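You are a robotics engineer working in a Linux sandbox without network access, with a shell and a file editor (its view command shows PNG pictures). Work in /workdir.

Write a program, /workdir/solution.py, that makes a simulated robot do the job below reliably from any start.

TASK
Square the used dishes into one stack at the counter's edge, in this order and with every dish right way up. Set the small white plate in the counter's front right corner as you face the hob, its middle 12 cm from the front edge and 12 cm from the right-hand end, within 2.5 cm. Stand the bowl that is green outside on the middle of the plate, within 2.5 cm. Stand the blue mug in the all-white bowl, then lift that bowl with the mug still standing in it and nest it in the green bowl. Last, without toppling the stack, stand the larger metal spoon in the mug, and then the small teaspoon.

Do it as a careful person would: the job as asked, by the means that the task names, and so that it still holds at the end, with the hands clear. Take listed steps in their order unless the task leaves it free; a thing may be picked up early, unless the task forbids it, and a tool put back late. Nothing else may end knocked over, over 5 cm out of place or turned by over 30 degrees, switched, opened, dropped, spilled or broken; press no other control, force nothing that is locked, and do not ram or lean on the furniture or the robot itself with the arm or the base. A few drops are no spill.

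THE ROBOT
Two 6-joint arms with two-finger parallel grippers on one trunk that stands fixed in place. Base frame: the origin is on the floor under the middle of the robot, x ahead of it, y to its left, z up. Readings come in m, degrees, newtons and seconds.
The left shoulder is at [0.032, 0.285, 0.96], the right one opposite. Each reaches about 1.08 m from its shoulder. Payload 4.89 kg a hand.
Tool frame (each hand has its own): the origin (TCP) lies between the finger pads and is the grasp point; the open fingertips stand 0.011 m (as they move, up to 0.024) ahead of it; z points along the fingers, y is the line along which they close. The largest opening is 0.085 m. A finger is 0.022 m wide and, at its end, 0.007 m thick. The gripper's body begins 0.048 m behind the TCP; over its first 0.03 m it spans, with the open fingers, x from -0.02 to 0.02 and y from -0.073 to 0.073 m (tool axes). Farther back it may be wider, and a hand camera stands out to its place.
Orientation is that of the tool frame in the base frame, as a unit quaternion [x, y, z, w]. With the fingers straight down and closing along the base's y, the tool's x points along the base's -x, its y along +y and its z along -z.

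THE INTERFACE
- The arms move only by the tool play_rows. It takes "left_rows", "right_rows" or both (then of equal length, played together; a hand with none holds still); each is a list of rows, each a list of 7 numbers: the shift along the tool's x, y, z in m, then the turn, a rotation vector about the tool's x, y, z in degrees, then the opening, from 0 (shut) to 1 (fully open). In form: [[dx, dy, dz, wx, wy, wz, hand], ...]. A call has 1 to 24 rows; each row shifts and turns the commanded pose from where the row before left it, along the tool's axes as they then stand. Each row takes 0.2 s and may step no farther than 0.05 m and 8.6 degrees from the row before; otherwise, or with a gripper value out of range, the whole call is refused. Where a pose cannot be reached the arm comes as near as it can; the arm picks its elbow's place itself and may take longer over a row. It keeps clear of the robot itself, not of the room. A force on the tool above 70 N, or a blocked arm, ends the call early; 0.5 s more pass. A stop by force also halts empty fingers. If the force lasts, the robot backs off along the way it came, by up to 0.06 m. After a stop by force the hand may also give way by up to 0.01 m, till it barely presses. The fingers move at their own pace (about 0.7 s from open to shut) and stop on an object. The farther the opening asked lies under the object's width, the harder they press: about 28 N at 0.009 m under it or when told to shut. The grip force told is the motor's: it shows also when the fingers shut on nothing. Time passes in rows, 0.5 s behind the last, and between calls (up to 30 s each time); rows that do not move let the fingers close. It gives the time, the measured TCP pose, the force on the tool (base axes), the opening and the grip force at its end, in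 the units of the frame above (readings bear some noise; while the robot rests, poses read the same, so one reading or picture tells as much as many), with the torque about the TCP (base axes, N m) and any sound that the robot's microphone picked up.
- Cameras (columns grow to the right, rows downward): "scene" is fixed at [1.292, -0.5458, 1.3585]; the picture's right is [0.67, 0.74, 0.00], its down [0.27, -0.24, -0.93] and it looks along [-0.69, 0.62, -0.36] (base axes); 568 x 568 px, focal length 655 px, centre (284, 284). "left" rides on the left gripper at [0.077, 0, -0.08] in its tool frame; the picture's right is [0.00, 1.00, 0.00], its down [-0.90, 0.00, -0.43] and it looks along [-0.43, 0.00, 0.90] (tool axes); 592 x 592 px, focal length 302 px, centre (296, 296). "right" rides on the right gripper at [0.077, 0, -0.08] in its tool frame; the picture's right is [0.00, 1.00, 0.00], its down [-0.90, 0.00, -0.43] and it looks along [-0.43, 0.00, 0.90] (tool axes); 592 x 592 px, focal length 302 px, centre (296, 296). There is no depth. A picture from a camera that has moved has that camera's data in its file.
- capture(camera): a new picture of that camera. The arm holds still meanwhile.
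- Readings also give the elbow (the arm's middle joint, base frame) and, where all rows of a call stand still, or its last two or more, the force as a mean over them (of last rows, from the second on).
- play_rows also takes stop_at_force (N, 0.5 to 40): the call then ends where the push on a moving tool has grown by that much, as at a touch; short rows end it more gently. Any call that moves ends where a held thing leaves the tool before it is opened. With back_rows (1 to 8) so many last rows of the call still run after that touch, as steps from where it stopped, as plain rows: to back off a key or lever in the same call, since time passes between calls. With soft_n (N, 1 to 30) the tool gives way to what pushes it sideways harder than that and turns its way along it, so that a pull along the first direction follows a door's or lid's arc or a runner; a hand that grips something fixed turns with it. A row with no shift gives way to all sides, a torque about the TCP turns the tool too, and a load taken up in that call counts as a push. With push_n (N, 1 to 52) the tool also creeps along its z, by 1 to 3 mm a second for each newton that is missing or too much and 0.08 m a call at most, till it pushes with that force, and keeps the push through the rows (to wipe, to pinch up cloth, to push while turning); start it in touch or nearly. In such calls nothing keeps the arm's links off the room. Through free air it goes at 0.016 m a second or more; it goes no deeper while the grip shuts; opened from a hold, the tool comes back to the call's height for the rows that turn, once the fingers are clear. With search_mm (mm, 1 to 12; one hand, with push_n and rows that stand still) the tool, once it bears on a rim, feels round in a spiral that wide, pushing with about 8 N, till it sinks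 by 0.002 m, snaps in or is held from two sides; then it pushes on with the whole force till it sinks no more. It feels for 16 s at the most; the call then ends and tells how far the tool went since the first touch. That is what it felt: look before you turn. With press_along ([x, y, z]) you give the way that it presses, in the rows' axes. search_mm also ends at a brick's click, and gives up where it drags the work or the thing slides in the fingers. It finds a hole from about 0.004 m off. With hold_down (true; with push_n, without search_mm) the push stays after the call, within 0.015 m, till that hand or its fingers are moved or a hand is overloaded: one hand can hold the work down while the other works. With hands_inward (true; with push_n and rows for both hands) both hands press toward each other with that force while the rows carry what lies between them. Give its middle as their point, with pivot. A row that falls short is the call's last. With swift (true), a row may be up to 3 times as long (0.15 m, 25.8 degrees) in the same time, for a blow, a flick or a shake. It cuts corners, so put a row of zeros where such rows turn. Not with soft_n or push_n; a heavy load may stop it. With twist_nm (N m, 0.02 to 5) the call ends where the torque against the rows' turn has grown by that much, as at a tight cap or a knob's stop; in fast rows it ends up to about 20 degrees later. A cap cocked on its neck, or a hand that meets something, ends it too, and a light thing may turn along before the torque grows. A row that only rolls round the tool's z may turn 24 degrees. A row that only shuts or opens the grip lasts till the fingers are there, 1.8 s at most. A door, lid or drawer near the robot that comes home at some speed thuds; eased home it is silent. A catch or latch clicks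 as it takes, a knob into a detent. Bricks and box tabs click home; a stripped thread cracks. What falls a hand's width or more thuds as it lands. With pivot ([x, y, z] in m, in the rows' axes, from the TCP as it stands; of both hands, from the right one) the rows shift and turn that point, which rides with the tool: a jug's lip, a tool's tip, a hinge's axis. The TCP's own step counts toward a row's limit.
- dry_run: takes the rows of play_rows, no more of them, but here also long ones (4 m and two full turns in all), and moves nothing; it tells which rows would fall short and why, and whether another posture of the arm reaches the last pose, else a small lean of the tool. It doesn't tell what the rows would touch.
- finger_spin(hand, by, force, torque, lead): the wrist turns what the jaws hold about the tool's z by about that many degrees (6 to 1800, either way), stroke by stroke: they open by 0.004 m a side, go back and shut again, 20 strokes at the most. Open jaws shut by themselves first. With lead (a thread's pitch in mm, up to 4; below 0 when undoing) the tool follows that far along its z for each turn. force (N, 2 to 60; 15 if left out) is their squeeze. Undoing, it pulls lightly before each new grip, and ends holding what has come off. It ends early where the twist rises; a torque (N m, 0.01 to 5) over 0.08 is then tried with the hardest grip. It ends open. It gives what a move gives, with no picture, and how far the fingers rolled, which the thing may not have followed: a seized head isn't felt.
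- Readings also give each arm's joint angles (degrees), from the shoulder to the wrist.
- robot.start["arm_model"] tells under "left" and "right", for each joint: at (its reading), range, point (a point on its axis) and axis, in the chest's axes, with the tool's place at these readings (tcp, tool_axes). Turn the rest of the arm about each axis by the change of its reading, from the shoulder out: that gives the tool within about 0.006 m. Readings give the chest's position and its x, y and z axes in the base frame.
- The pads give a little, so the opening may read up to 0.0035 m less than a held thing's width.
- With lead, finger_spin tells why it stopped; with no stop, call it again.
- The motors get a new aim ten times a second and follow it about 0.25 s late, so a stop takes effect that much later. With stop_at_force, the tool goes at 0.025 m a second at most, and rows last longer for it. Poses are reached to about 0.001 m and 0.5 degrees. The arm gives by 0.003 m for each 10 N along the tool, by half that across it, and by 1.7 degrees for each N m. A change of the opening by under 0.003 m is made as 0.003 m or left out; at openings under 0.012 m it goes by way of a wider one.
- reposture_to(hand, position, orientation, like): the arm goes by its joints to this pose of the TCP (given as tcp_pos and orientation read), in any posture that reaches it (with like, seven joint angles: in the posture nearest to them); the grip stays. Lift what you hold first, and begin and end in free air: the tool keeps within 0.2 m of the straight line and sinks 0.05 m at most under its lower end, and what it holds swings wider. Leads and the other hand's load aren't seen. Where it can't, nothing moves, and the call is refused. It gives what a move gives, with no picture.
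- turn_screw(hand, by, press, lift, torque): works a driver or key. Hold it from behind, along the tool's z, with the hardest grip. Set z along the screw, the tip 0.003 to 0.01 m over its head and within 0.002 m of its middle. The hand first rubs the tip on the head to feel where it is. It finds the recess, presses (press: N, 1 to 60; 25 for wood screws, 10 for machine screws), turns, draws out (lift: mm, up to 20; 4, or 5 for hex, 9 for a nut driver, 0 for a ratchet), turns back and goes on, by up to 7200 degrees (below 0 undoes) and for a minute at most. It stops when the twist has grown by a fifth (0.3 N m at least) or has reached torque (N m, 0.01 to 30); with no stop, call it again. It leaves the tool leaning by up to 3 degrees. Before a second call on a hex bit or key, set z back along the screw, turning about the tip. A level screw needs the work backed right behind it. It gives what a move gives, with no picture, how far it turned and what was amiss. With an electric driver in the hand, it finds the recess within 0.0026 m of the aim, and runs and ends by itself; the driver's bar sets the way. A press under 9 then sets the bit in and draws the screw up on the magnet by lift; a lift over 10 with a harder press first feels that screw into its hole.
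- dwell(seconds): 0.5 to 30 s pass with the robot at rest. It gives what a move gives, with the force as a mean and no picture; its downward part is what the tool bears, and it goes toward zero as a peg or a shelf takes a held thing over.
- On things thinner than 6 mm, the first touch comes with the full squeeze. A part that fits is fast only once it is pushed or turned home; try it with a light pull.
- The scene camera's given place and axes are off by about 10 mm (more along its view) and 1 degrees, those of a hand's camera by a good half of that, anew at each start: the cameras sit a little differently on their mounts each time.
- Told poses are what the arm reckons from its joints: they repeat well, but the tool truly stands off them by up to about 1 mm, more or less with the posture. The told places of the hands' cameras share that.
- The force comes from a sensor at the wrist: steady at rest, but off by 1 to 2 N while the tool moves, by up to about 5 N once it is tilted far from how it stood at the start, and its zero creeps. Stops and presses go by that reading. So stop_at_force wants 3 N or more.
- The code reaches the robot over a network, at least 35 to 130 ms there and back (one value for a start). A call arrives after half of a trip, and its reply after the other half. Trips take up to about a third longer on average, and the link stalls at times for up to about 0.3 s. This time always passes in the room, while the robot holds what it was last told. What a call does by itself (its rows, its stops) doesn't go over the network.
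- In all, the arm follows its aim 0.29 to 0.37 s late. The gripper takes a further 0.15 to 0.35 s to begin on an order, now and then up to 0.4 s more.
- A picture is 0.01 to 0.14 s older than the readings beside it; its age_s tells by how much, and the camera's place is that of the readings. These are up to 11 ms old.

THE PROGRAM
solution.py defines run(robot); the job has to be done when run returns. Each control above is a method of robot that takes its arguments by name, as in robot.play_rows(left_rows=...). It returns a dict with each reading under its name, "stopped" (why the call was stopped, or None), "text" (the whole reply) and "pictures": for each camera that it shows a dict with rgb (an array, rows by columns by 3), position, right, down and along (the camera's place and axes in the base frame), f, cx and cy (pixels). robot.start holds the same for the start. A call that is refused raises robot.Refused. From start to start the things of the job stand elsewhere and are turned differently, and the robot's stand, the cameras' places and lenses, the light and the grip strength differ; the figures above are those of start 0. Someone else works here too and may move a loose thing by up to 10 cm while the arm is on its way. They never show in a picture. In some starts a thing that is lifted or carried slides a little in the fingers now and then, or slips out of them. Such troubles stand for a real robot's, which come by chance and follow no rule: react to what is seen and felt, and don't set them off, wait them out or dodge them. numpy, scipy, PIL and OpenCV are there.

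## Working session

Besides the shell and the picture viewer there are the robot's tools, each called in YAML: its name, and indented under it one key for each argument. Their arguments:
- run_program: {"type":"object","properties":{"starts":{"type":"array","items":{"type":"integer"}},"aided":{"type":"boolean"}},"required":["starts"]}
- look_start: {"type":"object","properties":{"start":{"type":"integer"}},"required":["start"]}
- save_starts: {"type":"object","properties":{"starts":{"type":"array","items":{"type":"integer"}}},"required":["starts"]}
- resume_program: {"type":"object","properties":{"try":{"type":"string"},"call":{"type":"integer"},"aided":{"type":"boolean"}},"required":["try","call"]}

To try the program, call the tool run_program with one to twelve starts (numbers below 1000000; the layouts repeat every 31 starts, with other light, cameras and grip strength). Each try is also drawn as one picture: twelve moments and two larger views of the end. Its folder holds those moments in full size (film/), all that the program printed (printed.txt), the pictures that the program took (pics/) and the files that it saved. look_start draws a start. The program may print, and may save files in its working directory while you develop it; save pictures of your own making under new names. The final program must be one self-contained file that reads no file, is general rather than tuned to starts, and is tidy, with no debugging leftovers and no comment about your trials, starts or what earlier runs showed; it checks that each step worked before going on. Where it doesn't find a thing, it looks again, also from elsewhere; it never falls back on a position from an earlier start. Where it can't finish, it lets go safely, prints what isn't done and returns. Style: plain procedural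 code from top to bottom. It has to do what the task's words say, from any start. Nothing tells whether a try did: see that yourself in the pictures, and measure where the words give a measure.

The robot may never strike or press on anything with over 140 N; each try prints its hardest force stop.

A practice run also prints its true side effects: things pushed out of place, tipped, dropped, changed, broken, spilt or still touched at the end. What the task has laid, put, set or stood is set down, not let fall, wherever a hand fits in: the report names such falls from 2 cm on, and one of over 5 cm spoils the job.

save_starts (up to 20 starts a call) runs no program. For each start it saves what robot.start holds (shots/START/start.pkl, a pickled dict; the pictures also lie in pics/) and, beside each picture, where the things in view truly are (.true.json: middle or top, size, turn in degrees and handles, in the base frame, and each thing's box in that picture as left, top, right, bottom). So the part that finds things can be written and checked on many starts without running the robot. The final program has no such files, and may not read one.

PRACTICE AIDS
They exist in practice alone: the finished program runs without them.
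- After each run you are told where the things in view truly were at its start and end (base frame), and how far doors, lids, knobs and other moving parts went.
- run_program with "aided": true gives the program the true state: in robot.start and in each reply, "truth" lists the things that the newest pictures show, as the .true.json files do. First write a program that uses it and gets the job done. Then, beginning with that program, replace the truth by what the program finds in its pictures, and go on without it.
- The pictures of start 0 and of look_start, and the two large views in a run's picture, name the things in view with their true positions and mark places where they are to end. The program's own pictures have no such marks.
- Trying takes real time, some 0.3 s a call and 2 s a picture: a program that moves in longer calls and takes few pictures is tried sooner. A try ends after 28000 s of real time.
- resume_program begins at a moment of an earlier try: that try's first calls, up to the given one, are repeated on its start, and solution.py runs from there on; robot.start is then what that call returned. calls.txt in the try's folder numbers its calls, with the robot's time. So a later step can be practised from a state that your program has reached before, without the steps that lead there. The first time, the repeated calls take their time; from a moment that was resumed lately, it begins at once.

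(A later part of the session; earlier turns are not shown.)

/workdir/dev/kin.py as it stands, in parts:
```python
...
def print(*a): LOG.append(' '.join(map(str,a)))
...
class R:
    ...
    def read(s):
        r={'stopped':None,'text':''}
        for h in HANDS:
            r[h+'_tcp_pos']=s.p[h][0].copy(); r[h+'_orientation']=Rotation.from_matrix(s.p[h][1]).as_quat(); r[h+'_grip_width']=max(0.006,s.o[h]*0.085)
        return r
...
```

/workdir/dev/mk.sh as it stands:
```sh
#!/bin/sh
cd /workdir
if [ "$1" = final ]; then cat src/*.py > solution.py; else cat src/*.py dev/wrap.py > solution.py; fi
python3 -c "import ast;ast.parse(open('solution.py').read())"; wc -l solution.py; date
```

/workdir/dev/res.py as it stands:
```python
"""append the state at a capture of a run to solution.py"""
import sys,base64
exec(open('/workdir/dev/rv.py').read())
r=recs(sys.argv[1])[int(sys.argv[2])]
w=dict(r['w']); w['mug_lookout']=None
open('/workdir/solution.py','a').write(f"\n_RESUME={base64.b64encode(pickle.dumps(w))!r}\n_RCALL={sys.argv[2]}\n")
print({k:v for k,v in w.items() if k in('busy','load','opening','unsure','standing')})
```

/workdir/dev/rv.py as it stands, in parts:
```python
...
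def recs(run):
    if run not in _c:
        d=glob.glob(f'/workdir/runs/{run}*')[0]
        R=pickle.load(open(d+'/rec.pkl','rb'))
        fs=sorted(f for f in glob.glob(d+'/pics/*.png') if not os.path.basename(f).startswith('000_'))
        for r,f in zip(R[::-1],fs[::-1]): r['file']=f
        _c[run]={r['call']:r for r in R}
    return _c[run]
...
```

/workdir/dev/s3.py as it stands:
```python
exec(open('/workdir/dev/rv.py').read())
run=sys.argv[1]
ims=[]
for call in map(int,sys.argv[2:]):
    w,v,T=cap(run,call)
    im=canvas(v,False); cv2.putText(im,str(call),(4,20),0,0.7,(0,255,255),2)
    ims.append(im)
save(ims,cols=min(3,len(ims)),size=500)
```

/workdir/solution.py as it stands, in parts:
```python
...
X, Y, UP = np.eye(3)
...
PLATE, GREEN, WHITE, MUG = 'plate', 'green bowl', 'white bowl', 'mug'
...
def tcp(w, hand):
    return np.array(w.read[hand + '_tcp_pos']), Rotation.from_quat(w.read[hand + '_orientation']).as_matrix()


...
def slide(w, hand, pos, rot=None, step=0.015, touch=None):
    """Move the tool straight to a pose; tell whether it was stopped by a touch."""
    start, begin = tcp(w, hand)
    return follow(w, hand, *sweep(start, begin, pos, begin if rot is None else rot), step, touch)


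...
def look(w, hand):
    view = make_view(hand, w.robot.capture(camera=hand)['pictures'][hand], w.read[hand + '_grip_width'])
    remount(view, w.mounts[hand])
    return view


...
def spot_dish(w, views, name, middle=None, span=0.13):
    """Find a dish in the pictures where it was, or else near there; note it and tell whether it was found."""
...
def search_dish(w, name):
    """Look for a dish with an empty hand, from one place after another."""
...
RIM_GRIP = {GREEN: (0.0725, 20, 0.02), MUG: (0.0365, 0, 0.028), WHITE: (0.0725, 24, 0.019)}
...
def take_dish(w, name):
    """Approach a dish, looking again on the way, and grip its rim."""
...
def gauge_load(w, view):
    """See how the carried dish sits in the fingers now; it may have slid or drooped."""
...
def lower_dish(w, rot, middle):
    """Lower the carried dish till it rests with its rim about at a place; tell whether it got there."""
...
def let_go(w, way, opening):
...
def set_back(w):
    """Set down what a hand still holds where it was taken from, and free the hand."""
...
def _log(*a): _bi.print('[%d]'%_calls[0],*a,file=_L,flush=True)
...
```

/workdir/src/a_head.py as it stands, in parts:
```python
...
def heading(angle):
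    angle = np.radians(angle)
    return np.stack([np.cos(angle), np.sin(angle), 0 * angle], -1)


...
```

```bash
cd /workdir; for r in runs/018* runs/020* runs/023*; do echo "== $r"; awk '/PLAN white/{p=1;n=0} p{print; n++} /gauge white/{if(p&&++g>=1){p=0;g=0}}' $r/log.txt | grep -v "route\|spot" | cut -c1-190 | grep -v "w 0.02" | head -9; done
```

```text
== runs/018_start1
[66] PLAN white bowl right az -120 z [ 2.   3.5 -9.1] spin 0
[72]    . right n3 [0.4675, 0.0909, 0.9819] F [0.4, -0.2, 0.1] w 0.0044 gf 28.5 
[73]    . right n7 [0.4673, 0.0915, 1.0068] F [0.4, 1.7, -6.6] w 0.0044 gf 28.5 
[74]    . right n24 [0.4928, -0.2873, 1.0797] F [0.2, 1.9, -6.1] w 0.0044 gf 27.8 
[75]    . right n1 [0.4893, -0.292, 1.08] F [0.9, 1.4, -5.7] w 0.0044 gf 28.4 
[76] gauge white bowl sup [0.86, 0.52, 0.0, 0.0] [ 1.4 68.4 31.6] tilt 2.4 err[-0.5 -1.9  1.2] T(yaw 90 tilt 2)
== runs/018_start2
[66] PLAN white bowl right az 130 z [ 2.6 -3.1 -9.1] spin 0
[72]    . right n3 [0.4664, 0.2063, 0.9831] F [0.5, 0.7, -0.4] w 0.0055 gf 36.1 
[73]    . right n7 [0.4667, 0.2054, 1.0075] F [0.2, 0.7, -6.6] w 0.0055 gf 36.3 
[74]    . right n24 [0.4856, -0.2281, 1.0832] F [0.3, 0.9, -6.4] w 0.0055 gf 36.4 
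[75]    . right n3 [0.4722, -0.2664, 1.0842] F [0.4, 0.8, -6.4] w 0.0055 gf 36.4 
[76] gauge white bowl sup [0.8, 0.0, 0.0, 0.0] [  0.6 -71.6  35.2] tilt 6.5 err[ 1.1 -1.7 -3.7] T(yaw -91 tilt 5)
== runs/018_start4
[68] PLAN white bowl right az -120 z [ 2.   3.5 -9.1] spin 0
[74]    . right n3 [0.49, 0.1133, 0.9837] F [0.8, -0.9, 0.1] w 0.0053 gf 35.1 
[75]    . right n7 [0.4893, 0.1128, 1.0083] F [0.4, -0.7, -6.0] w 0.0053 gf 35.1 
[76]    . right n24 [0.4948, -0.3166, 1.0795] F [0.6, 0.3, -5.7] w 0.0053 gf 34.6 
[77]    . right n2 [0.4881, -0.3357, 1.0799] F [0.7, 0.4, -6.1] w 0.0053 gf 34.5 
[78] gauge white bowl sup [0.84, 0.0, 0.0, 0.0] [ 0.5 70.2 30. ] tilt 4.1 err[-0.1 -1.4  1. ] T(yaw -174 tilt 4)
== runs/018_start5
[75] PLAN white bowl right az -30 z [-3.5  2.  -9.1] spin 0
[77] MOVED onion slice [887. 147. 943.] -> [966. 156. 933.] tilt 35
[81]    . right n3 [0.5791, 0.1136, 0.9826] F [0.6, -1.6, -0.5] w 0.0065 gf 28.4 
[82]    . right n7 [0.5794, 0.1131, 1.0089] F [-0.3, 0.1, -6.9] w 0.0065 gf 28.6 
[83]    . right n24 [0.5999, -0.323, 1.0774] F [-0.1, 0.5, -7.1] w 0.0065 gf 28.9 
[84]    . right n3 [0.5864, -0.3615, 1.0786] F [-0.2, -0.1, -6.9] w 0.0065 gf 28.9 
[85] gauge white bowl sup [0.95, 0.69, 0.0, 0.0] [-0.1 68.8 32.9] tilt 1.8 err[-0.6  0.7  0.6] T(yaw -91 tilt 1)
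== runs/018_start6
== runs/018_start7
[66] PLAN white bowl right az 160 z [ 3.8 -1.4 -9.1] spin 0
[73]    . right n3 [0.4187, 0.1601, 0.9827] F [-1.1, -1.3, 1.4] w 0.0061 gf 26.8 
[74]    . right n7 [0.4181, 0.1602, 1.0077] F [0.5, -0.7, -5.4] w 0.0061 gf 26.6 
[75]    . right n24 [0.4624, -0.2305, 1.0811] F [0.6, -0.7, -4.9] w 0.0061 gf 26.8 
[76]    . right n2 [0.4516, -0.2462, 1.0827] F [0.6, -0.7, -5.0] w 0.0061 gf 26.7 
[77] gauge white bowl sup [0.94, 0.65, 0.0, 0.0] [ -0.8 -68.6  33.6] tilt 1.5 err[0.6 0.4 1. ] T(yaw 165 tilt 1)
== runs/020_start11
[69] PLAN white bowl right az -40 z [-3.1  2.6 -9.1] spin 0
[75]    . right n3 [0.5485, 0.0597, 0.9827] F [0.3, -2.6, 2.1] w 0.0064 gf 22.0 
[76]    . right n7 [0.5479, 0.0602, 1.0071] F [-0.8, -0.1, -6.0] w 0.0092 gf 22.0 
[77]    . right n24 [0.5983, -0.3372, 1.0792] F [-0.2, 0.4, -5.9] w 0.0096 gf 21.8 
[78]    . right n3 [0.5754, -0.3712, 1.0805] F [-0.2, 0.0, -6.3] w 0.0096 gf 22.0 
[79] gauge white bowl sup [0.41, 0.87, 0.87, 0.51] [-0.6 63.3 47.6] tilt 11.5 err[-6.4  4.8  0.7] T(yaw 19 tilt 11)
== runs/020_start2
[66] PLAN white bowl right az 140 z [ 3.1 -2.6 -9.1] spin 0
[72]    . right n3 [0.4581, 0.1976, 0.982] F [0.5, 0.5, -0.5] w 0.0035 gf 34.1 
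[73]    . right n7 [0.4578, 0.1982, 1.0074] F [0.3, 0.7, -6.2] w 0.0035 gf 34.2 
[74]    . right n24 [0.4746, -0.2358, 1.0817] F [0.4, 1.6, -6.1] w 0.004 gf 34.5 
[75]    . right n3 [0.4612, -0.2733, 1.0834] F [0.8, 0.7, -6.2] w 0.004 gf 34.8 
[76] gauge white bowl sup [0.79, 0.79, 0.0, 0.0] [ -0.2 -68.5  36.3] tilt 2.1 err[-0.5  1.   1.3] T(yaw -90 tilt 2)
== runs/020_start5
[70] PLAN white bowl right az 140 z [ 3.1 -2.6 -9.1] spin 0
[76]    . right n3 [0.4576, 0.1974, 0.9825] F [0.5, -0.2, 2.0] w 0.0047 gf 26.4 
[77]    . right n7 [0.4565, 0.198, 1.0085] F [0.2, -0.3, -5.0] w 0.0047 gf 26.7 
[78]    . right n24 [0.4771, -0.2357, 1.0808] F [0.7, 0.2, -4.7] w 0.0047 gf 26.6 
[79]    . right n3 [0.464, -0.2733, 1.0821] F [0.8, -0.1, -5.2] w 0.0047 gf 27.1 
[80] gauge white bowl sup [0.92, 0.92, 0.0, 0.0] [ -0.1 -68.8  34.3] tilt 1.5 err[ 0.7  0.2 -0. ] T(yaw -90 tilt 1)
== runs/020_start6
[68] PLAN white bowl right az -110 z [ 1.4  3.8 -9.1] spin 0
[74]    . right n3 [0.5021, 0.2633, 0.9832] F [0.5, -0.8, -1.6] w 0.0047 gf 28.6 
[75]    . right n7 [0.5016, 0.2625, 1.0078] F [-0.1, -0.6, -7.6] w 0.0047 gf 28.8 
[76]    . right n24 [0.6019, -0.1809, 1.056] F [-0.3, -0.3, -7.6] w 0.0047 gf 29.0 
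[77]    . right n12 [0.5501, -0.3962, 1.0787] F [0.3, -0.6, -8.1] w 0.0047 gf 28.4 
[78] gauge white bowl sup [0.9, 0.72, 0.0, 0.0] [-2.4 69.4 32.2] tilt 4.9 err[ 0.5 -1.1 -0.5] T(yaw -77 tilt 3)
== runs/020_start8
[68] PLAN white bowl left az 150 z [ 3.5 -2.  -9.1] spin 0
[76]    . left n3 [0.5127, 0.3692, 0.9829] F [0.1, 0.8, -1.9] w 0.0044 gf 31.1 
[77]    . left n7 [0.5121, 0.3699, 1.0071] F [0.5, 1.0, -7.9] w 0.0044 gf 31.5 
[78]    . left n24 [0.4706, -0.0934, 1.0778] F [0.7, 1.1, -8.0] w 0.0044 gf 31.6 
[79]    . left n8 [0.4574, -0.2407, 1.0785] F [0.6, 0.9, -7.8] w 0.0044 gf 31.2 
[80] gauge white bowl sup [0.75, 0.62, 0.0, 0.0] [-2.6 69.3 32. ] tilt 5.7 err[-0.8 -1.1 -0.3] T(yaw 82 tilt 4)
== runs/020_start9
[70] PLAN white bowl left az 50 z [-2.6 -3.1 -9.1] spin 0
[77]    . left n3 [0.5217, 0.2508, 0.9841] F [1.0, 0.4, 0.4] w 0.0053 gf 32.3 
[78]    . left n7 [0.5224, 0.2519, 1.0082] F [0.9, 0.3, -6.1] w 0.0053 gf 31.7 
[79]    . left n24 [0.5201, -0.165, 1.0792] F [0.8, 0.6, -5.9] w 0.0053 gf 32.1 
[80] gauge white bowl sup [0.72, 0.0, 0.0, 0.0] [ -0.8 -69.7  29.8] tilt 5.6 err[1.6 1.8 1.4] T(yaw 15 tilt 4)
== runs/023_start10
[68] PLAN white bowl right az -110 z [ 1.4  3.8 -9.1] spin 0
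[74]    . right n3 [0.4887, 0.1316, 0.982] F [-0.7, -0.1, -1.5] w 0.0055 gf 25.7 
[75]    . right n7 [0.4893, 0.1307, 1.0066] F [-0.3, -0.4, -7.2] w 0.0055 gf 25.5 
[76]    . right n24 [0.5106, -0.3064, 1.0766] F [-0.5, 0.3, -7.8] w 0.0055 gf 26.4 
[77]    . right n3 [0.4974, -0.3451, 1.0768] F [-0.5, -0.2, -7.2] w 0.0055 gf 25.9 
[78] gauge white bowl sup [0.85, 0.75, 0.0, 0.0] [ 0.  69.4 31.6] tilt 5.7 err[-1.1 -0.6 -1.6] T(yaw -90 tilt 4)
== runs/023_start12
[66] PLAN white bowl right az -120 z [ 2.   3.5 -9.1] spin 0
[72]    . right n3 [0.458, 0.1142, 0.9833] F [-0.5, -0.5, -0.4] w 0.0036 gf 30.1 
[73]    . right n7 [0.4576, 0.1139, 1.0078] F [-0.1, 0.2, -6.1] w 0.0036 gf 30.3 
[74]    . right n24 [0.486, -0.2885, 1.0811] F [0.0, -0.1, -6.1] w 0.0036 gf 30.2 
[75] gauge white bowl sup [0.75, 0.0, 0.0, 0.0] [ 0.2 69.6 31.2] tilt 6.2 err[-0.8 -0.5 -1.2] T(yaw -90 tilt 4)
== runs/023_start13
[66] PLAN white bowl right az -100 z [ 0.7  4.  -9.1] spin 0
[72]    . right n3 [0.4817, 0.0814, 0.9821] F [0.7, -1.7, 0.3] w 0.0064 gf 22.9 
[73]    . right n7 [0.481, 0.0806, 1.0072] F [0.6, -0.4, -6.3] w 0.01 gf 22.8 
[74]    . right n24 [0.512, -0.3443, 1.0779] F [-0.6, 0.0, -6.2] w 0.0128 gf 22.9 
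[75]    . right n1 [0.5107, -0.3499, 1.0785] F [0.4, -0.1, -6.9] w 0.0128 gf 22.9 
[76] gauge white bowl sup [0.22, 0.16, 0.0, 0.58] [ 0.3 66.1 33. ] tilt 0.7 err[ 4.2 20.9 39.7] T(yaw -33 tilt 32)
== runs/023_start14
[71] PLAN white bowl right az -180 z [ 4.1  0.  -9.1] spin 0
[77]    . right n3 [0.4443, 0.2109, 0.9824] F [-0.2, 0.1, 0.1] w 0.0051 gf 42.6 
[78]    . right n7 [0.4436, 0.2103, 1.007] F [-0.5, -0.5, -6.4] w 0.0051 gf 42.1 
[79]    . right n24 [0.518, -0.1883, 1.0814] F [-0.3, 0.1, -6.4] w 0.0051 gf 42.4 
[80]    . right n3 [0.4967, -0.2233, 1.0817] F [-0.6, 0.1, -6.3] w 0.0051 gf 41.7 
[81] gauge white bowl sup [0.81, 0.0, 0.0, 0.0] [ 0.2 69.7 29.5] tilt 5.5 err[-0.6 -0.1  0.1] T(yaw -78 tilt 5)
== runs/023_start3
[66] PLAN white bowl right az -90 z [ 0.   4.1 -9.1] spin 0
[72]    . right n3 [0.4605, 0.1399, 0.9823] F [1.2, 1.3, -3.1] w 0.0044 gf 24.7 
[73]    . right n7 [0.4603, 0.14, 1.0081] F [1.3, 0.9, -7.2] w 0.0044 gf 25.1 
[74]    . right n24 [0.5525, -0.2471, 1.0771] F [1.5, 1.3, -7.1] w 0.0044 gf 24.5 
[75]    . right n4 [0.5236, -0.2996, 1.0781] F [1.4, 1.3, -7.0] w 0.0044 gf 25.5 
[76] gauge white bowl sup [0.82, 0.52, 0.0, 0.0] [-0.5 69.2 31.7] tilt 3.4 err[ 0.2 -0.5  1.3] T(yaw 80 tilt 2)
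== runs/023_start8
[68] PLAN white bowl right az -170 z [ 4.   0.7 -9.1] spin 0
[74]    . right n3 [0.504, 0.3181, 0.9831] F [-0.5, -0.3, -0.2] w 0.0048 gf 31.9 
[75]    . right n7 [0.5031, 0.3183, 1.0086] F [-0.3, -0.1, -6.5] w 0.0048 gf 32.0 
[76]    . right n24 [0.4617, -0.1444, 1.0788] F [0.5, 0.4, -6.2] w 0.0048 gf 31.9 
[77]    . right n8 [0.4485, -0.2911, 1.08] F [-0.3, 0.6, -6.2] w 0.0048 gf 31.9 
[78] gauge white bowl sup [0.81, 0.54, 0.0, 0.0] [-2.3 69.5 31.3] tilt 4.3 err[-1.  -1.5  0.5] T(yaw 83 tilt 4)
```

```bash
cd /workdir; sed -n '/PLAN white/,/PLAN large/p' runs/020_start11/log.txt | cut -c1-200 | head -40; sed -n 60,68p runs/023_start13/calls.txt | cut -c1-150
cat > dev/exp1.py <<'EOF'

def work(w):
    for grip in [(0.0725,24,0.023),(0.0725,24,0.027),(0.0725,29,0.027),(0.0725,24,0.031),(0.0725,20,0.027),(0.0725,24,0.019)]:
        RIM_GRIP[WHITE]=grip
        _log('=== GRIP',grip)
        try:
            for name in (MUG,WHITE):
                if name in w.unsure: search_dish(w,name)
            plan=take_dish(w,WHITE)
            hand=plan.hand; home=tcp(w,hand)[0]; middle=w.rim[WHITE].middle
            slide(w,hand,home+0.04*UP,step=0.008)
            _log('torque',w.read[hand+'_torque'])
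            gauge_load(w,look(w,hand))
            slide(w,hand,home+0.09*UP-0.06*Y,step=0.022)
            slide(w,hand,home+0.04*UP,step=0.022)
            _log('torque',w.read[hand+'_torque'])
            gauge_load(w,look(w,hand))
            lower_dish(w,plan.rot,middle)
            let_go(w,plan.way,plan.opening)
            view=look(w,hand)
            for dish in (MUG,WHITE): spot_dish(w,[view],dish,span=0.05)
        except Trouble as t:
            _log('TROUBLE',t); set_back(w)
EOF
sh dev/mk.sh; python3 dev/res.py 023_start13 66; cat dev/exp1.py >> solution.py
```

```text
[69] PLAN white bowl right az -40 z [-3.1  2.6 -9.1] spin 0
[71] spot white bowl True sup [0.99] [491.1 107.7 978.2] tilt 0.7 err[ 0.1 -0.3  0.2] T(yaw 19 tilt 0) 
[72]    . right n14 [0.5627, 0.0477, 1.023] F [-0.8, -0.1, 0.6] w 0.022 gf 0.1 
[73] spot white bowl True sup [0.94] [490.9 107.8 978.4] tilt 0.9 err[-0.1 -0.2  0.4] T(yaw 19 tilt 0) 
[74]    . right n9 [0.5477, 0.0601, 0.982] F [-0.5, -0.3, 0.8] w 0.022 gf 0.0 
[75]    . right n3 [0.5485, 0.0597, 0.9827] F [0.3, -2.6, 2.1] w 0.0064 gf 22.0 
[76]    . right n7 [0.5479, 0.0602, 1.0071] F [-0.8, -0.1, -6.0] w 0.0092 gf 22.0 
[76] route right zmax 1.080 zmed 1.044 n 33
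[77]    . right n24 [0.5983, -0.3372, 1.0792] F [-0.2, 0.4, -5.9] w 0.0096 gf 21.8 
[78]    . right n3 [0.5754, -0.3712, 1.0805] F [-0.2, 0.0, -6.3] w 0.0096 gf 22.0 
[79] gauge white bowl sup [0.41, 0.87, 0.87, 0.51] [-0.6 63.3 47.6] tilt 11.5 err[-6.4  4.8  0.7] T(yaw 19 tilt 11)
[79] spot green bowl True sup [0.82] [ 517.  -321.8  982.4] tilt 0.3 err[-1.   1.2 -1.6] T(yaw -89 tilt 0) 
[80]    . right n11 [0.5774, -0.3733, 1.0793] F [-0.7, -0.4, -5.0] w 0.01 gf 21.0 
[81] gauge white bowl sup [0.87, 0.55, 0.0, 0.0] [-1.  62.3 49.3] tilt 2.6 err[-0.6  2.6  1.8] T(yaw 18 tilt 3)
[81] spot green bowl True sup [0.84] [ 516.9 -321.7  982.4] tilt 0.4 err[-1.1  1.3 -1.6] T(yaw -89 tilt 0) 
[82]    . right n20 [0.5777, -0.3733, 1.013] F [-1.2, -0.6, -3.9] w 0.01 gf 21.7 in row 20 (right hand): TOUCH; the
[83]    . right n3 [0.5771, -0.3726, 1.0131] F [-0.3, -0.5, 3.0] w 0.0228 gf 0.0 
[86] MOVED mug [ 514. -335. 1065.] -> [ 514. -334. 1001.] tilt 2
[86] MOVED cereal bowl [ 518. -324. 1039.] -> [ 517. -322.  975.] tilt 0
[86] spot mug True sup [0.99] [ 520.1 -316.2 1048.8] tilt 2.0 err[ 1.8 -0.7  0.3] T(yaw -103 tilt 2) handle 252
[86] spot white bowl True sup [1.0] [ 517.4 -322.3 1009.4] tilt 0.4 err[ 0.4 -0.3  0.4] T(yaw 18 tilt 0) 
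[89] spoon large spoon True score 0.74 [647.  608.9 910.2] yaw -138 [1.5 1. ] T(yaw -138 tilt 0)
[91] spoon large spoon True score 0.71 [645.7 610.  910.2] yaw -138 [0.8 1.4] T(yaw -138 tilt 0)
[91] PLAN large spoon ('left', (35, 0))
60 139.6 s play_rows
61 139.6 s capture
62 144.7 s play_rows
63 146.4 s play_rows
64 148.5 s play_rows
65 150.3 s play_rows
66 150.4 s capture
67 153.6 s play_rows
68 153.7 s capture
1463 solution.py
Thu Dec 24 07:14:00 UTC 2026
{'opening': {'left': 1.0, 'right': 0.3}, 'busy': 'right', 'load': None, 'unsure': {'mug'}, 'standing': {}}
```

resume_program:
  try: "023_start13"
  call: 66
  aided: true

```text
start 13: the program ran to its end; ended at 309 s after 92 calls; force stops 0; side effects: none; picture: runs/024_start13/film.png
truly, at the start (base frame, m): side plate middle [0.557, -0.142, 0.92], turned -175.0 degrees; counter front strip top [0.535, 0.7, 0.91], turned -90.0 degrees; scrap bowl middle [0.7, 0.14, 0.944], turned -90.0 degrees; mug middle [0.839, -0.358, 0.957], turned -159.0 degrees; cereal bowl middle [0.494, 0.155, 0.944], turned -36.0 degrees; spoon middle [0.548, 0.533, 0.919], turned 49.0 degrees; teaspoon middle [0.472, 0.374, 0.917], turned 158.0 degrees
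truly, at the end (base frame, m): side plate middle [0.523, -0.279, 0.92], turned -175.0 degrees; counter front strip top [0.535, 0.7, 0.91], turned -90.0 degrees; scrap bowl middle [0.523, -0.278, 0.95], turned -90.0 degrees; mug middle [0.476, 0.159, 0.97], turned -153.0 degrees; cereal bowl middle [0.488, 0.164, 0.944], turned -26.0 degrees; spoon middle [0.548, 0.533, 0.919], turned 49.0 degrees; teaspoon middle [0.472, 0.374, 0.917], turned 158.0 degrees
truly, parts that move: front right knob turns from 0 (shut) to 240 (open) degrees: 0 at the start, 0 to 0 on the way, 0 at the end; top utensil unit drawer slides from 0 (shut) to 475 (open) mm: 0 at the start, 0 to 0 on the way, 0 at the end; back right knob turns from 0 (shut) to 240 (open) degrees: 0 at the start, 0 to 0 on the way, 0 at the end; oven temperature dial turns from 0 (shut) to 260 (open) degrees: 0 at the start, 0 to 0 on the way, 0 at the end; warming knob turns from 0 (shut) to 240 (open) degrees: 0 at the start, 0 to 0 on the way, 0 at the end; store cupboard door turns from 0 (shut) to 108 (open) degrees: 0 at the start, 0 to 0 on the way, 0 at the end; second utensil unit drawer slides from 0 (shut) to 475 (open) mm: 0 at the start, 0 to 0 on the way, 0 at the end; oven mode dial turns from 0 (shut) to 270 (open) degrees: 0 at the start, 0 to 0 on the way, 0 at the end
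Not done: the white bowl in the green bowl; the large spoon in the mug; the teaspoon in the mug.
```

```bash
cd /workdir; grep -v "route\|PLAN" runs/024_start13/log.txt | cut -c1-170
```

```text
[67] === GRIP (0.0725, 24, 0.023)
[69] spot mug True sup [0.75] [ 500.9  155.6 1017.8] tilt 4.4 err[-0.4  0.4 -0.7] T(yaw -164 tilt 1) handle 196
[71] spot white bowl True sup [1.0] [494.  154.  976.5] tilt 0.6 err[ 0.  -1.  -1.5] T(yaw -36 tilt 0) 
[72]    . right n15 [0.4784, 0.0641, 1.0186] F [0.4, 0.3, 0.2] w 0.022 gf 0.1 
[73] spot white bowl True sup [1.0] [493.9 154.4 977.3] tilt 0.7 err[-0.1 -0.6 -0.7] T(yaw -36 tilt 0) 
[74]    . right n9 [0.4809, 0.0823, 0.9788] F [0.4, -0.3, 0.1] w 0.022 gf 0.0 
[75]    . right n3 [0.4807, 0.0814, 0.9785] F [0.1, -2.8, 0.2] w 0.0052 gf 22.0 
[76]    . right n9 [0.4812, 0.0819, 1.0188] F [0.6, -0.1, -7.2] w 0.0064 gf 22.8 
[76] torque [-0.39, 0.16, 0.03]
[77] gauge white bowl sup [0.95, 0.95, 0.4, 0.0] [ 0.9 68.1 35.7] tilt 0.9 err[-0.3  1.6 -2.3] T(yaw -35 tilt 0)
[78]    . right n7 [0.4807, 0.0218, 1.0686] F [0.3, 0.2, -6.3] w 0.0064 gf 23.4 
[79]    . right n7 [0.4808, 0.0809, 1.018] F [-0.4, -0.3, -6.4] w 0.0072 gf 23.4 
[79] torque [-0.41, 0.02, 0.0]
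[80] gauge white bowl sup [0.95, 0.95, 0.44, 0.2] [ 1.2 67.2 38.5] tilt 1.7 err[ 0.   3.  -2.1] T(yaw -35 tilt 2)
[81]    . right n10 [0.4813, 0.0783, 0.9808] F [0.1, -1.6, -0.6] w 0.0064 gf 22.6 
[82]    . right n3 [0.4812, 0.0782, 0.9808] F [0.6, -0.1, 0.0] w 0.022 gf 0.0 
[85] MOVED mug [ 481.  151. 1005.] -> [481. 149. 971.] tilt 4
[85] MOVED cereal bowl [493. 154. 978.] -> [493. 153. 944.] tilt 0
[85] spot mug True sup [0.99] [ 499.   160.8 1014.8] tilt 3.4 err[ 0.1  5.3 -3.7] T(yaw -160 tilt 4) handle 200
[85] spot white bowl True sup [1.0] [492.8 152.8 976.4] tilt 0.8 err[-0.2 -0.2 -1.6] T(yaw -35 tilt 0) 
[85] === GRIP (0.0725, 24, 0.027)
[87] spot white bowl True sup [1.0] [492.8 152.7 976.6] tilt 0.6 err[-0.2 -0.3 -1.4] T(yaw -35 tilt 0) 
[88]    . right n14 [0.4772, 0.0649, 1.0137] F [0.9, 0.0, -0.3] w 0.022 gf 0.1 
[89] spot white bowl True sup [1.0] [492.9 153.  976.6] tilt 0.3 err[-0.1  0.  -1.4] T(yaw -35 tilt 0) 
[90]    . right n9 [0.4805, 0.0823, 0.9764] F [0.1, -1.4, -0.6] w 0.0224 gf 0.7 
[91]    . right n3 [0.4805, 0.0833, 0.9749] F [0.1, -0.3, -2.9] w 0.0132 gf 22.7 
[92]    . right n9 [0.4808, 0.0824, 1.0155] F [0.8, -1.1, -6.6] w 0.0132 gf 23.1 
[92] torque [-0.3, 0.2, 0.06]
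[93] gauge white bowl sup [0.87, 0.51, 0.2, 0.24] [ 1.6 71.  25.1] tilt 1.6 err[-0.7 -1.4  1.1] T(yaw -33 tilt 1)
[94]    . right n7 [0.4802, 0.0234, 1.0653] F [0.2, 0.0, -6.1] w 0.0132 gf 22.6 
[95]    . right n7 [0.4804, 0.0842, 1.0145] F [1.0, -0.4, -5.9] w 0.0132 gf 23.1 
[95] torque [-0.42, 0.21, 0.05]
[96] gauge white bowl sup [0.87, 0.54, 0.3, 0.2] [ 1.8 70.9 25.3] tilt 1.9 err[-0.4 -1.6  1.9] T(yaw -33 tilt 0)
[97]    . right n13 [0.4821, 0.079, 0.9734] F [0.6, -0.1, -6.2] w 0.012 gf 22.7 in row 13 (right hand): TOUCH; the
[98]    . right n3 [0.4816, 0.0797, 0.9737] F [0.5, 0.1, -0.3] w 0.0224 gf 0.1 
[101] MOVED mug [ 480.  157. 1011.] -> [480. 154. 971.] tilt 7
[101] MOVED cereal bowl [492. 160. 984.] -> [492. 157. 944.] tilt 0
[101] spot mug True sup [0.99] [ 496.2  168.2 1015.2] tilt 6.4 err[-1.3  6.8 -3.3] T(yaw -157 tilt 7) handle 204
[101] spot white bowl True sup [1.0] [491.9 156.7 976.9] tilt 0.5 err[-0.1 -0.3 -1.1] T(yaw -32 tilt 0) 
[101] === GRIP (0.0725, 29, 0.027)
[103] spot white bowl True sup [1.0] [492.  156.7 976.7] tilt 0.6 err[-0.  -0.3 -1.3] T(yaw -32 tilt 0) 
[104]    . right n14 [0.4759, 0.0655, 1.013] F [0.5, -0.4, -0.1] w 0.0224 gf 0.1 
[105] spot white bowl True sup [0.86] [492.1 157.  977.4] tilt 0.8 err[ 0.1 -0.  -0.6] T(yaw -32 tilt 0) 
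[106]    . right n9 [0.4798, 0.0851, 0.9819] F [1.1, -0.2, 1.4] w 0.0224 gf 0.1 in row 9 (right hand): TOUCH; the 
[106] TROUBLE the fingers did not get round the rim of the white bowl
[107]    . right n3 [0.4791, 0.0842, 0.9814] F [0.9, -0.8, 1.8] w 0.0224 gf 0.0 
[108] === GRIP (0.0725, 24, 0.031)
[110] spot white bowl True sup [1.0] [491.7 156.9 976.2] tilt 0.6 err[-0.3 -1.1 -1.8] T(yaw -32 tilt 0) 
[111]    . right n15 [0.4766, 0.0703, 1.0117] F [0.6, -0.8, -0.1] w 0.0224 gf 0.1 
[112] spot white bowl True sup [0.98] [492.  157.4 976.5] tilt 0.4 err[ 0.  -0.6 -1.5] T(yaw -32 tilt 0) 
[113]    . right n9 [0.4798, 0.0883, 0.9712] F [-0.3, 0.5, 0.5] w 0.0224 gf 0.0 
[114]    . right n3 [0.4799, 0.0886, 0.9704] F [0.5, -0.4, -1.3] w 0.012 gf 22.6 
[115]    . right n9 [0.4804, 0.0882, 1.0117] F [0.3, -0.7, -6.3] w 0.012 gf 22.7 
[115] torque [-0.37, 0.15, 0.04]
[116] gauge white bowl sup [0.92, 0.49, 0.0, 0.0] [ 2.  70.9 20.4] tilt 1.8 err[ 0.  -1.4  0.5] T(yaw -30 tilt 1)
[117]    . right n7 [0.4799, 0.0282, 1.0594] F [0.3, -0.1, -7.3] w 0.012 gf 22.5 
[118]    . right n7 [0.4795, 0.0883, 1.0112] F [0.6, -1.0, -6.5] w 0.012 gf 22.9 
[118] torque [-0.31, 0.14, 0.04]
[119] gauge white bowl sup [0.88, 0.52, 0.38, 0.19] [ 2.1 71.4 20. ] tilt 1.8 err[-0.9 -1.   0.7] T(yaw -30 tilt 1)
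[120]    . right n13 [0.482, 0.0856, 0.9666] F [0.2, -0.7, -4.0] w 0.0108 gf 23.1 in row 13 (right hand): TOUCH; the
[121]    . right n3 [0.4815, 0.0862, 0.9666] F [0.4, 0.5, -0.1] w 0.0224 gf 0.0 
[124] MOVED mug [ 478.  159. 1013.] -> [481. 160. 971.] tilt 8
[124] MOVED cereal bowl [491. 162. 987.] -> [494. 163. 944.] tilt 0
[124] spot mug True sup [1.0] [ 497.9  175.4 1014.4] tilt 7.2 err[-0.5  7.7 -4.1] T(yaw -156 tilt 8) handle 204
[124] spot white bowl True sup [1.0] [493.6 162.6 976.6] tilt 0.6 err[-0.4 -0.4 -1.4] T(yaw -31 tilt 0) 
[124] === GRIP (0.0725, 20, 0.027)
[126] spot white bowl True sup [1.0] [493.6 162.5 976.8] tilt 0.7 err[-0.4 -0.5 -1.2] T(yaw -31 tilt 0) 
[127]    . right n14 [0.4796, 0.0769, 1.0153] F [0.4, -0.5, 0.4] w 0.0224 gf 0.1 
[128] spot white bowl True sup [1.0] [493.5 162.6 976.7] tilt 0.2 err[-0.5 -0.4 -1.3] T(yaw -31 tilt 0) 
[129]    . right n9 [0.4818, 0.0927, 0.975] F [-0.3, 0.0, 0.0] w 0.0224 gf 0.1 
[130]    . right n3 [0.4816, 0.0925, 0.9741] F [0.5, -0.2, 0.5] w 0.0108 gf 22.8 
[131]    . right n9 [0.4811, 0.0915, 1.0148] F [0.1, -0.2, -6.6] w 0.0108 gf 23.2 
[131] torque [-0.43, 0.1, 0.02]
[132] gauge white bowl sup [0.95, 1.0, 0.28, 0.17] [ 1.5 71.5 20.2] tilt 2.5 err[-0.4 -1.3  1. ] T(yaw -30 tilt 1)
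[133]    . right n7 [0.482, 0.0326, 1.0639] F [0.0, -0.4, -6.6] w 0.0108 gf 23.4 
[134]    . right n7 [0.4812, 0.0928, 1.0147] F [0.6, -0.2, -6.5] w 0.0108 gf 22.5 
[134] torque [-0.43, 0.15, 0.03]
[135] gauge white bowl sup [0.97, 1.0, 0.48, 0.19] [ 1.  71.5 20.4] tilt 2.5 err[-0.8 -1.   0.3] T(yaw -30 tilt 1)
[136]    . right n12 [0.4815, 0.0896, 0.9741] F [0.2, 0.5, -4.9] w 0.0104 gf 23.4 in row 12 (right hand): TOUCH; the
[137]    . right n3 [0.4815, 0.0896, 0.9742] F [0.1, -0.4, 0.3] w 0.022 gf 0.1 
[140] MOVED mug [ 481.  164. 1012.] -> [480. 161. 971.] tilt 8
[140] MOVED cereal bowl [494. 167. 986.] -> [493. 164. 944.] tilt 0
[140] spot mug True sup [0.98] [ 496.5  176.  1014.3] tilt 7.4 err[-0.8  7.  -4.2] T(yaw -155 tilt 8) handle 208
[140] spot white bowl True sup [1.0] [492.2 163.1 977. ] tilt 0.5 err[-0.8 -0.9 -1. ] T(yaw -29 tilt 0) 
[140] === GRIP (0.0725, 24, 0.019)
[142] spot white bowl True sup [1.0] [492.3 163.3 976.5] tilt 0.7 err[-0.7 -0.7 -1.5] T(yaw -29 tilt 0) 
[143]    . right n15 [0.4921, 0.0707, 1.0219] F [0.8, 0.1, 0.3] w 0.022 gf 0.1 
[144] spot white bowl True sup [1.0] [492.4 163.6 976.5] tilt 0.4 err[-0.6 -0.4 -1.5] T(yaw -29 tilt 0) 
[145]    . right n9 [0.4925, 0.0889, 0.9826] F [0.5, -0.6, 0.5] w 0.022 gf 0.1 
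[146]    . right n3 [0.4925, 0.0885, 0.9824] F [0.5, -1.1, 0.3] w 0.0064 gf 22.6 
[147]    . right n9 [0.4927, 0.088, 1.0222] F [0.3, -0.3, -6.6] w 0.0108 gf 23.1 
[147] torque [-0.36, 0.06, 0.02]
[148] gauge white bowl sup [0.2, 0.6, 0.74, 0.78] [ 0.3 59.8 53.5] tilt 17.6 err[-0.3 11.3  0.2] T(yaw -28 tilt 17)
[149]    . right n7 [0.4922, 0.0285, 1.0728] F [1.0, -0.4, -6.3] w 0.0108 gf 22.4 
[150]    . right n7 [0.4925, 0.0882, 1.0223] F [0.9, -0.5, -6.3] w 0.0108 gf 22.5 
[150] torque [-0.34, 0.13, 0.08]
[151] gauge white bowl sup [0.68, 0.62, 0.25, 0.21] [ 0.4 59.1 54.6] tilt 17.2 err[-0.7 11.3  1. ] T(yaw -28 tilt 19)
[152]    . right n17 [0.4937, 0.084, 0.9834] F [0.8, 0.0, -4.7] w 0.0092 gf 22.8 in row 16 (right hand): TOUCH; the
[153]    . right n3 [0.4935, 0.0849, 0.9839] F [1.2, -0.7, 0.7] w 0.022 gf 0.0 
[156] MOVED mug [480. 159. 987.] -> [476. 159. 970.] tilt 6
[156] MOVED cereal bowl [493. 153. 961.] -> [488. 164. 944.] tilt 0
[156] spot mug True sup [0.97] [ 493.3  174.3 1013.5] tilt 5.6 err[ 0.4  6.7 -4. ] T(yaw -153 tilt 6) handle 208
[156] spot white bowl True sup [1.0] [487.3 163.9 976.6] tilt 0.7 err[-0.7 -0.1 -1.4] T(yaw -26 tilt 0) 
[158] PRINT Not done: the white bowl in the green bowl; the large spoon in the mug; the teaspoon in the mug.
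[158] real time 553
```

```bash
cd /workdir; cat > /tmp/t.py <<'EOF'
exec(open('/workdir/dev/rv.py').read())
for c,r in recs('024').items():
    T=r['truth']
    m,b=T.get('mug'),T.get('cereal bowl')
    if m and b: print(c,'mug',np.array(m['centre'])*1000,m['yaw'],m['tilt'],'bowl',np.array(b['centre'])*1000,b['tilt'],'rel',(np.array(m['centre'])-0.019*heading(m['yaw'])-b['centre'])*1000)
EOF
python3 /tmp/t.py; python3 dev/s3.py 024 77 93 132 148
```

```text
69 mug [483. 150. 971.] -164.0 1 bowl [494. 155. 944.] 0 rel [ 7.3  0.2 27. ]
71 mug [483. 150. 971.] -164.0 1 bowl [494. 155. 944.] 0 rel [ 7.3  0.2 27. ]
73 mug [483. 150. 971.] -164.0 1 bowl [494. 155. 944.] 0 rel [ 7.3  0.2 27. ]
77 mug [ 482.  152. 1009.] -162.0 2 bowl [494. 156. 982.] 0 rel [ 6.1  1.9 27. ]
80 mug [ 481.  151. 1005.] -161.0 5 bowl [493. 154. 978.] 2 rel [ 6.   3.2 27. ]
85 mug [481. 149. 971.] -160.0 4 bowl [493. 153. 944.] 0 rel [ 5.9  2.5 27. ]
87 mug [481. 149. 971.] -160.0 4 bowl [493. 153. 944.] 0 rel [ 5.9  2.5 27. ]
89 mug [481. 149. 971.] -160.0 4 bowl [493. 153. 944.] 0 rel [ 5.9  2.5 27. ]
93 mug [ 480.  155. 1012.] -158.0 6 bowl [493. 158. 986.] 1 rel [ 4.6  4.1 26. ]
96 mug [ 480.  157. 1011.] -158.0 6 bowl [492. 160. 984.] 0 rel [ 5.6  4.1 27. ]
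101 mug [480. 154. 971.] -157.0 7 bowl [492. 157. 944.] 0 rel [ 5.5  4.4 27. ]
103 mug [480. 154. 971.] -157.0 7 bowl [492. 157. 944.] 0 rel [ 5.5  4.4 27. ]
105 mug [480. 154. 971.] -157.0 7 bowl [492. 157. 944.] 0 rel [ 5.5  4.4 27. ]
110 mug [480. 155. 971.] -156.0 7 bowl [492. 158. 944.] 0 rel [ 5.4  4.7 27. ]
112 mug [480. 155. 971.] -156.0 7 bowl [492. 158. 944.] 0 rel [ 5.4  4.7 27. ]
116 mug [ 479.  158. 1014.] -155.0 6 bowl [491. 162. 987.] 1 rel [ 5.2  4.  27. ]
119 mug [ 478.  159. 1013.] -155.0 6 bowl [491. 162. 987.] 1 rel [ 4.2  5.  26. ]
124 mug [481. 160. 971.] -156.0 8 bowl [494. 163. 944.] 0 rel [ 4.4  4.7 27. ]
126 mug [481. 160. 971.] -156.0 8 bowl [494. 163. 944.] 0 rel [ 4.4  4.7 27. ]
128 mug [481. 160. 971.] -156.0 8 bowl [494. 163. 944.] 0 rel [ 4.4  4.7 27. ]
132 mug [ 481.  163. 1012.] -155.0 7 bowl [493. 166. 985.] 1 rel [ 5.2  5.  27. ]
135 mug [ 481.  164. 1012.] -156.0 7 bowl [494. 167. 986.] 1 rel [ 4.4  4.7 26. ]
140 mug [480. 161. 971.] -155.0 8 bowl [493. 164. 944.] 0 rel [ 4.2  5.  27. ]
142 mug [480. 161. 971.] -155.0 8 bowl [493. 164. 944.] 0 rel [ 4.2  5.  27. ]
144 mug [480. 161. 971.] -155.0 8 bowl [493. 164. 944.] 0 rel [ 4.2  5.  27. ]
148 mug [480. 159. 989.] -157.0 25 bowl [493. 153. 963.] 17 rel [ 4.5 13.4 26. ]
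151 mug [480. 159. 987.] -157.0 27 bowl [493. 153. 961.] 19 rel [ 4.5 13.4 26. ]
156 mug [476. 159. 970.] -153.0 6 bowl [488. 164. 944.] 0 rel [ 4.9  3.6 26. ]
```

View /workdir/v/a.jpg

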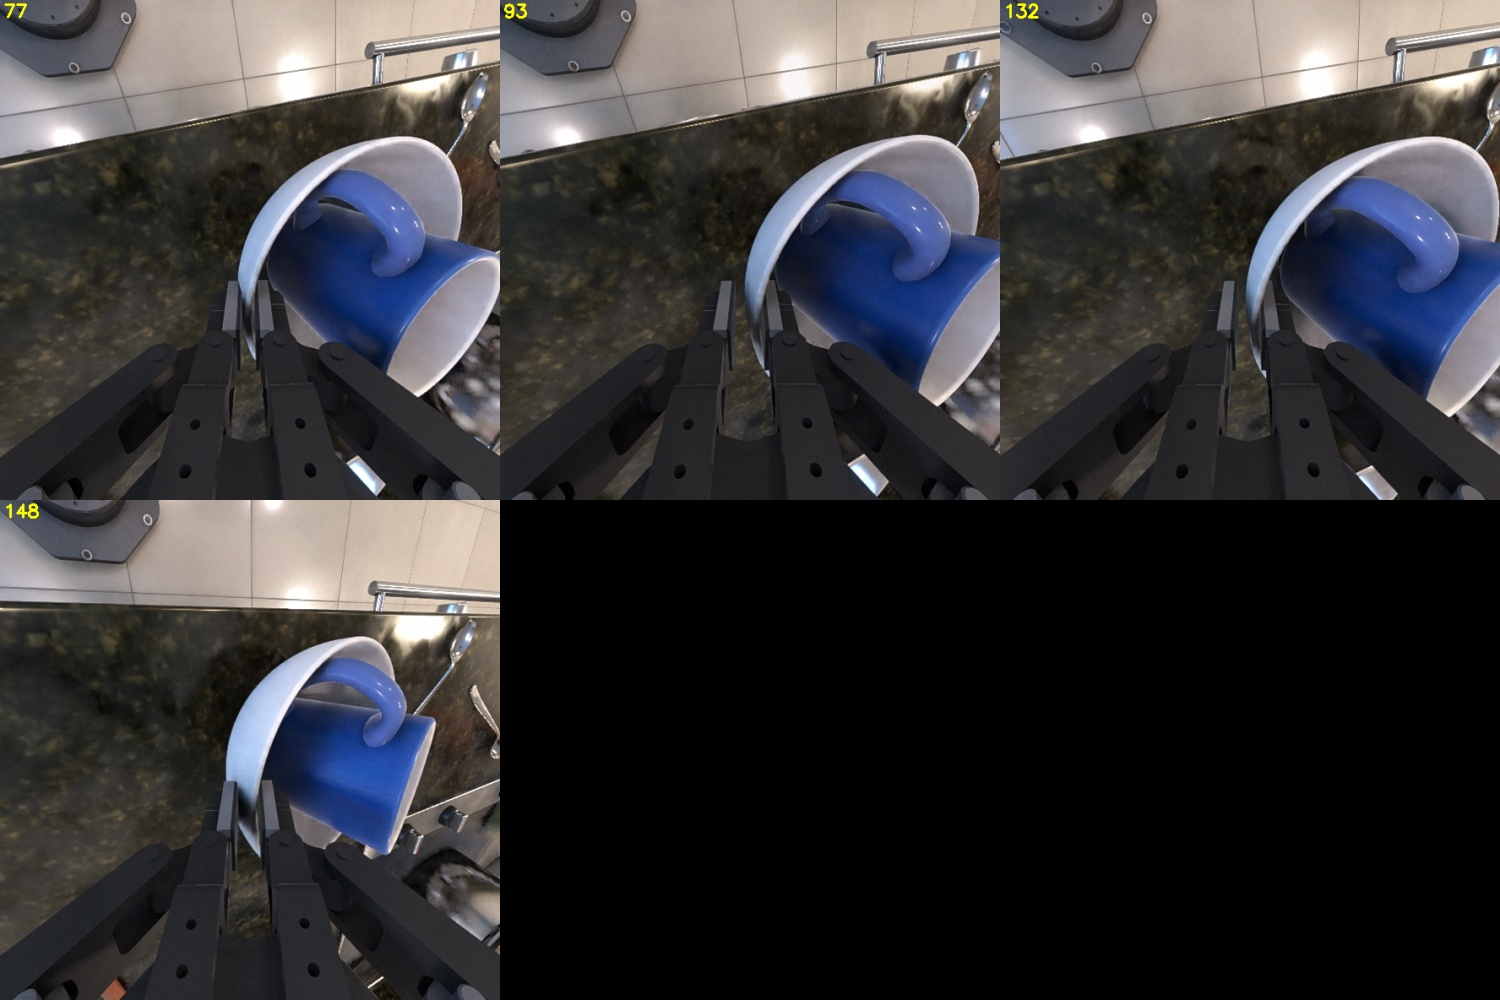

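```bash
cd /workdir; for r in runs/018* runs/020* runs/023*; do echo "== $r $(grep -m1 -o 'gf [2-4][0-9]\.' $r/log.txt) slips: $(grep -c 'PRINT.*slipped' $r/log.txt)"; grep "gauge \(green\|mug\)" $r/log.txt | sed 's/sup \[[^]]*\]//' | cut -c1-120 | head -5; done
```

```text
== runs/018_start1 gf 28. slips: 0
[46] gauge green bowl  [-0.2 69.4 27. ] tilt 1.5 err[-0.  -1.4  0.4] T(yaw -165 tilt 2)
[61] gauge mug  [-0.8 37.  -2.7] tilt 1.5 err[ 3.2 -2.8  0.8] T(yaw -52 tilt 2)
== runs/018_start2 gf 34. slips: 3
[46] gauge green bowl  [ 0.2 69.9 29.6] tilt 1.7 err[0.5 0.8 0.3] T(yaw -173 tilt 2)
[61] gauge mug  [-0.  38.2  0.1] tilt 1.1 err[2.6 0.7 0.9] T(yaw 72 tilt 2)
[96] gauge mug  [-3.1 36.8 -1.7] tilt 5.3 err[ 1.3 -4.  -1.1] T(yaw 65 tilt 5)
[98] gauge mug  [-3.7 38.1  0. ] tilt 0.8 err[ 2.6 -0.8 -0.7] T(yaw 66 tilt 1)
[100] gauge mug  [-3.2 37.1 -1.1] tilt 0.5 err[ 2.6 -0.   0.5] T(yaw 65 tilt 2)
== runs/018_start4 gf 34. slips: 1
[46] gauge green bowl  [-1.3 70.4 28.5] tilt 2.0 err[ 2.2 -0.4 -0.5] T(yaw -90 tilt 1)
[61] gauge mug  [-3.5 38.5 -1.6] tilt 1.2 err[ 3.7 -2.5  0.1] T(yaw -13 tilt 2)
[63] gauge mug  [-4.6 39.6  0. ] tilt 0.3 err[ 4.9 -3.2 -2.4] T(yaw -13 tilt 2)
== runs/018_start5 gf 25. slips: 0
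[55] gauge green bowl  [ 0.  70.8 30. ] tilt 1.7 err[ 1.8  1.7 -0.5] T(yaw -90 tilt 1)
[70] gauge mug  [-2.6 37.6 -3.2] tilt 1.5 err[ 2.1 -0.3  1.6] T(yaw 42 tilt 2)
== runs/018_start6 gf 29. slips: 0
[63] gauge green bowl  [-2.3 69.6 27.5] tilt 1.4 err[ 0.7 -1.2  0.3] T(yaw -105 tilt 1)
[65] gauge green bowl  [-2.2 69.2 27.2] tilt 1.3 err[ 0.8 -1.9  0.9] T(yaw -105 tilt 1)
[80] gauge mug  [ -2.5 -35.7  -3.2] tilt 6.9 err[-1.3 -5.8  1.6] T(yaw -21 tilt 7)
[82] gauge mug  [ -2.4 -36.1  -3.7] tilt 0.2 err[0.  0.4 2.1] T(yaw -21 tilt 1)
== runs/018_start7 gf 23. slips: 0
[46] gauge green bowl  [-1.8 69.9 26.9] tilt 1.4 err[ 1.  -0.8  1.3] T(yaw -175 tilt 1)
[61] gauge mug  [-0.5 36.6 -4.7] tilt 2.0 err[ 0.4 -0.5  2. ] T(yaw 101 tilt 1)
== runs/020_start11 gf 20. slips: 0
[49] gauge green bowl  [ 0.  69.2 29.5] tilt 1.2 err[ 0.9  0.2 -0.6] T(yaw -91 tilt 1)
[64] gauge mug  [-1.1 36.7 -4.3] tilt 1.5 err[ 1.1 -1.7  0.3] T(yaw -101 tilt 2)
== runs/020_start2 gf 34. slips: 1
[46] gauge green bowl  [-0.3 69.6 27.4] tilt 1.3 err[ 1.2 -0.8  0.8] T(yaw -176 tilt 1)
[61] gauge mug  [ 0.5 36.8 -4.8] tilt 1.8 err[1.2 1.2 2.4] T(yaw 73 tilt 2)
== runs/020_start5 gf 24. slips: 0
[46] gauge green bowl  [-0.2 69.5 28.6] tilt 1.1 err[ 1.3  0.5 -0.2] T(yaw -90 tilt 1)
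[61] gauge mug  [-0.1 36.8 -5. ] tilt 1.9 err[ 1.6 -0.2  2.7] T(yaw 46 tilt 2)
[63] gauge mug  [ 0.2 36.8 -5. ] tilt 1.6 err[0.6 0.  2.7] T(yaw 45 tilt 1)
== runs/020_start6 gf 29. slips: 1
[46] gauge green bowl  [-2.7 69.2 29.3] tilt 1.6 err[ 1.2 -2.3  1.5] T(yaw -107 tilt 2)
[63] gauge mug  [  0.3 -36.1  -4.5] tilt 0.2 err[-2.8 -7.5  0.5] T(yaw -30 tilt 1)
== runs/020_start8 gf 30. slips: 0
[46] gauge green bowl  [-0.3 69.4 29.1] tilt 1.8 err[ 1.4 -0.6 -1.3] T(yaw -90 tilt 1)
[61] gauge mug  [ -7.9 -36.5  -1.5] tilt 4.0 err[ 1.6 -1.2  2.7] T(yaw -121 tilt 1)
[63] gauge mug  [ -7.2 -36.5  -2.4] tilt 0.3 err[2.5 1.4 2.5] T(yaw -121 tilt 3)
== runs/020_start9 gf 30. slips: 1
[46] gauge green bowl  [ 0.  69.2 28.4] tilt 1.3 err[ 0.9 -0.7  0.3] T(yaw -90 tilt 1)
[61] gauge mug  [ -2.4 -36.   -2. ] tilt 0.9 err[-2.3 -2.3  0.6] T(yaw -67 tilt 4)
== runs/023_start10 gf 24. slips: 0
[46] gauge green bowl  [-0.7 69.6 28.2] tilt 2.0 err[ 0.3 -0.4 -0.5] T(yaw -90 tilt 2)
[61] gauge mug  [-0.3 37.1 -5.2] tilt 2.4 err[ 2.4 -0.2  1.3] T(yaw -36 tilt 1)
== runs/023_start12 gf 32. slips: 0
[46] gauge green bowl  [-1.7 69.6 27.1] tilt 1.2 err[-0.1 -1.1  1. ] T(yaw -110 tilt 1)
[61] gauge mug  [-1.  37.  -4.8] tilt 2.3 err[ 2.4 -1.5  1.1] T(yaw -48 tilt 2)
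== runs/023_start13 gf 20. slips: 1
[46] gauge green bowl  [-0.2 69.2 28.7] tilt 1.8 err[ 0.9 -0.6 -1.3] T(yaw -90 tilt 2)
[61] gauge mug  [ -0.6 -36.8   0.2] tilt 2.8 err[-0.6 -1.   0.5] T(yaw -163 tilt 2)
== runs/023_start14 gf 39. slips: 0
[47] gauge green bowl  [  1.7 -68.9  27.9] tilt 1.9 err[-0.7  0.7 -0.5] T(yaw 91 tilt 1)
[64] gauge mug  [ 0.1 37.  -4.9] tilt 2.1 err[ 2.9 -2.1  2.3] T(yaw -87 tilt 1)
== runs/023_start3 gf 24. slips: 0
[46] gauge green bowl  [-0.6 69.5 27.6] tilt 0.9 err[ 2.2 -0.9  0.8] T(yaw -90 tilt 1)
[61] gauge mug  [-2.2 36.8 -4.7] tilt 1.8 err[ 2.5 -1.6  2.9] T(yaw -17 tilt 2)
== runs/023_start8 gf 31. slips: 0
[46] gauge green bowl  [ 0.  69.3 29.5] tilt 1.5 err[ 1.6 -0.3  0.2] T(yaw -90 tilt 1)
[61] gauge mug  [ -8.4 -36.5  -2.6] tilt 3.3 err[ 1.6 -1.1  4.1] T(yaw -121 tilt 1)
[63] gauge mug  [ -8.3 -36.6  -1.8] tilt 0.3 err[2.5 1.4 2.4] T(yaw -121 tilt 2)
```

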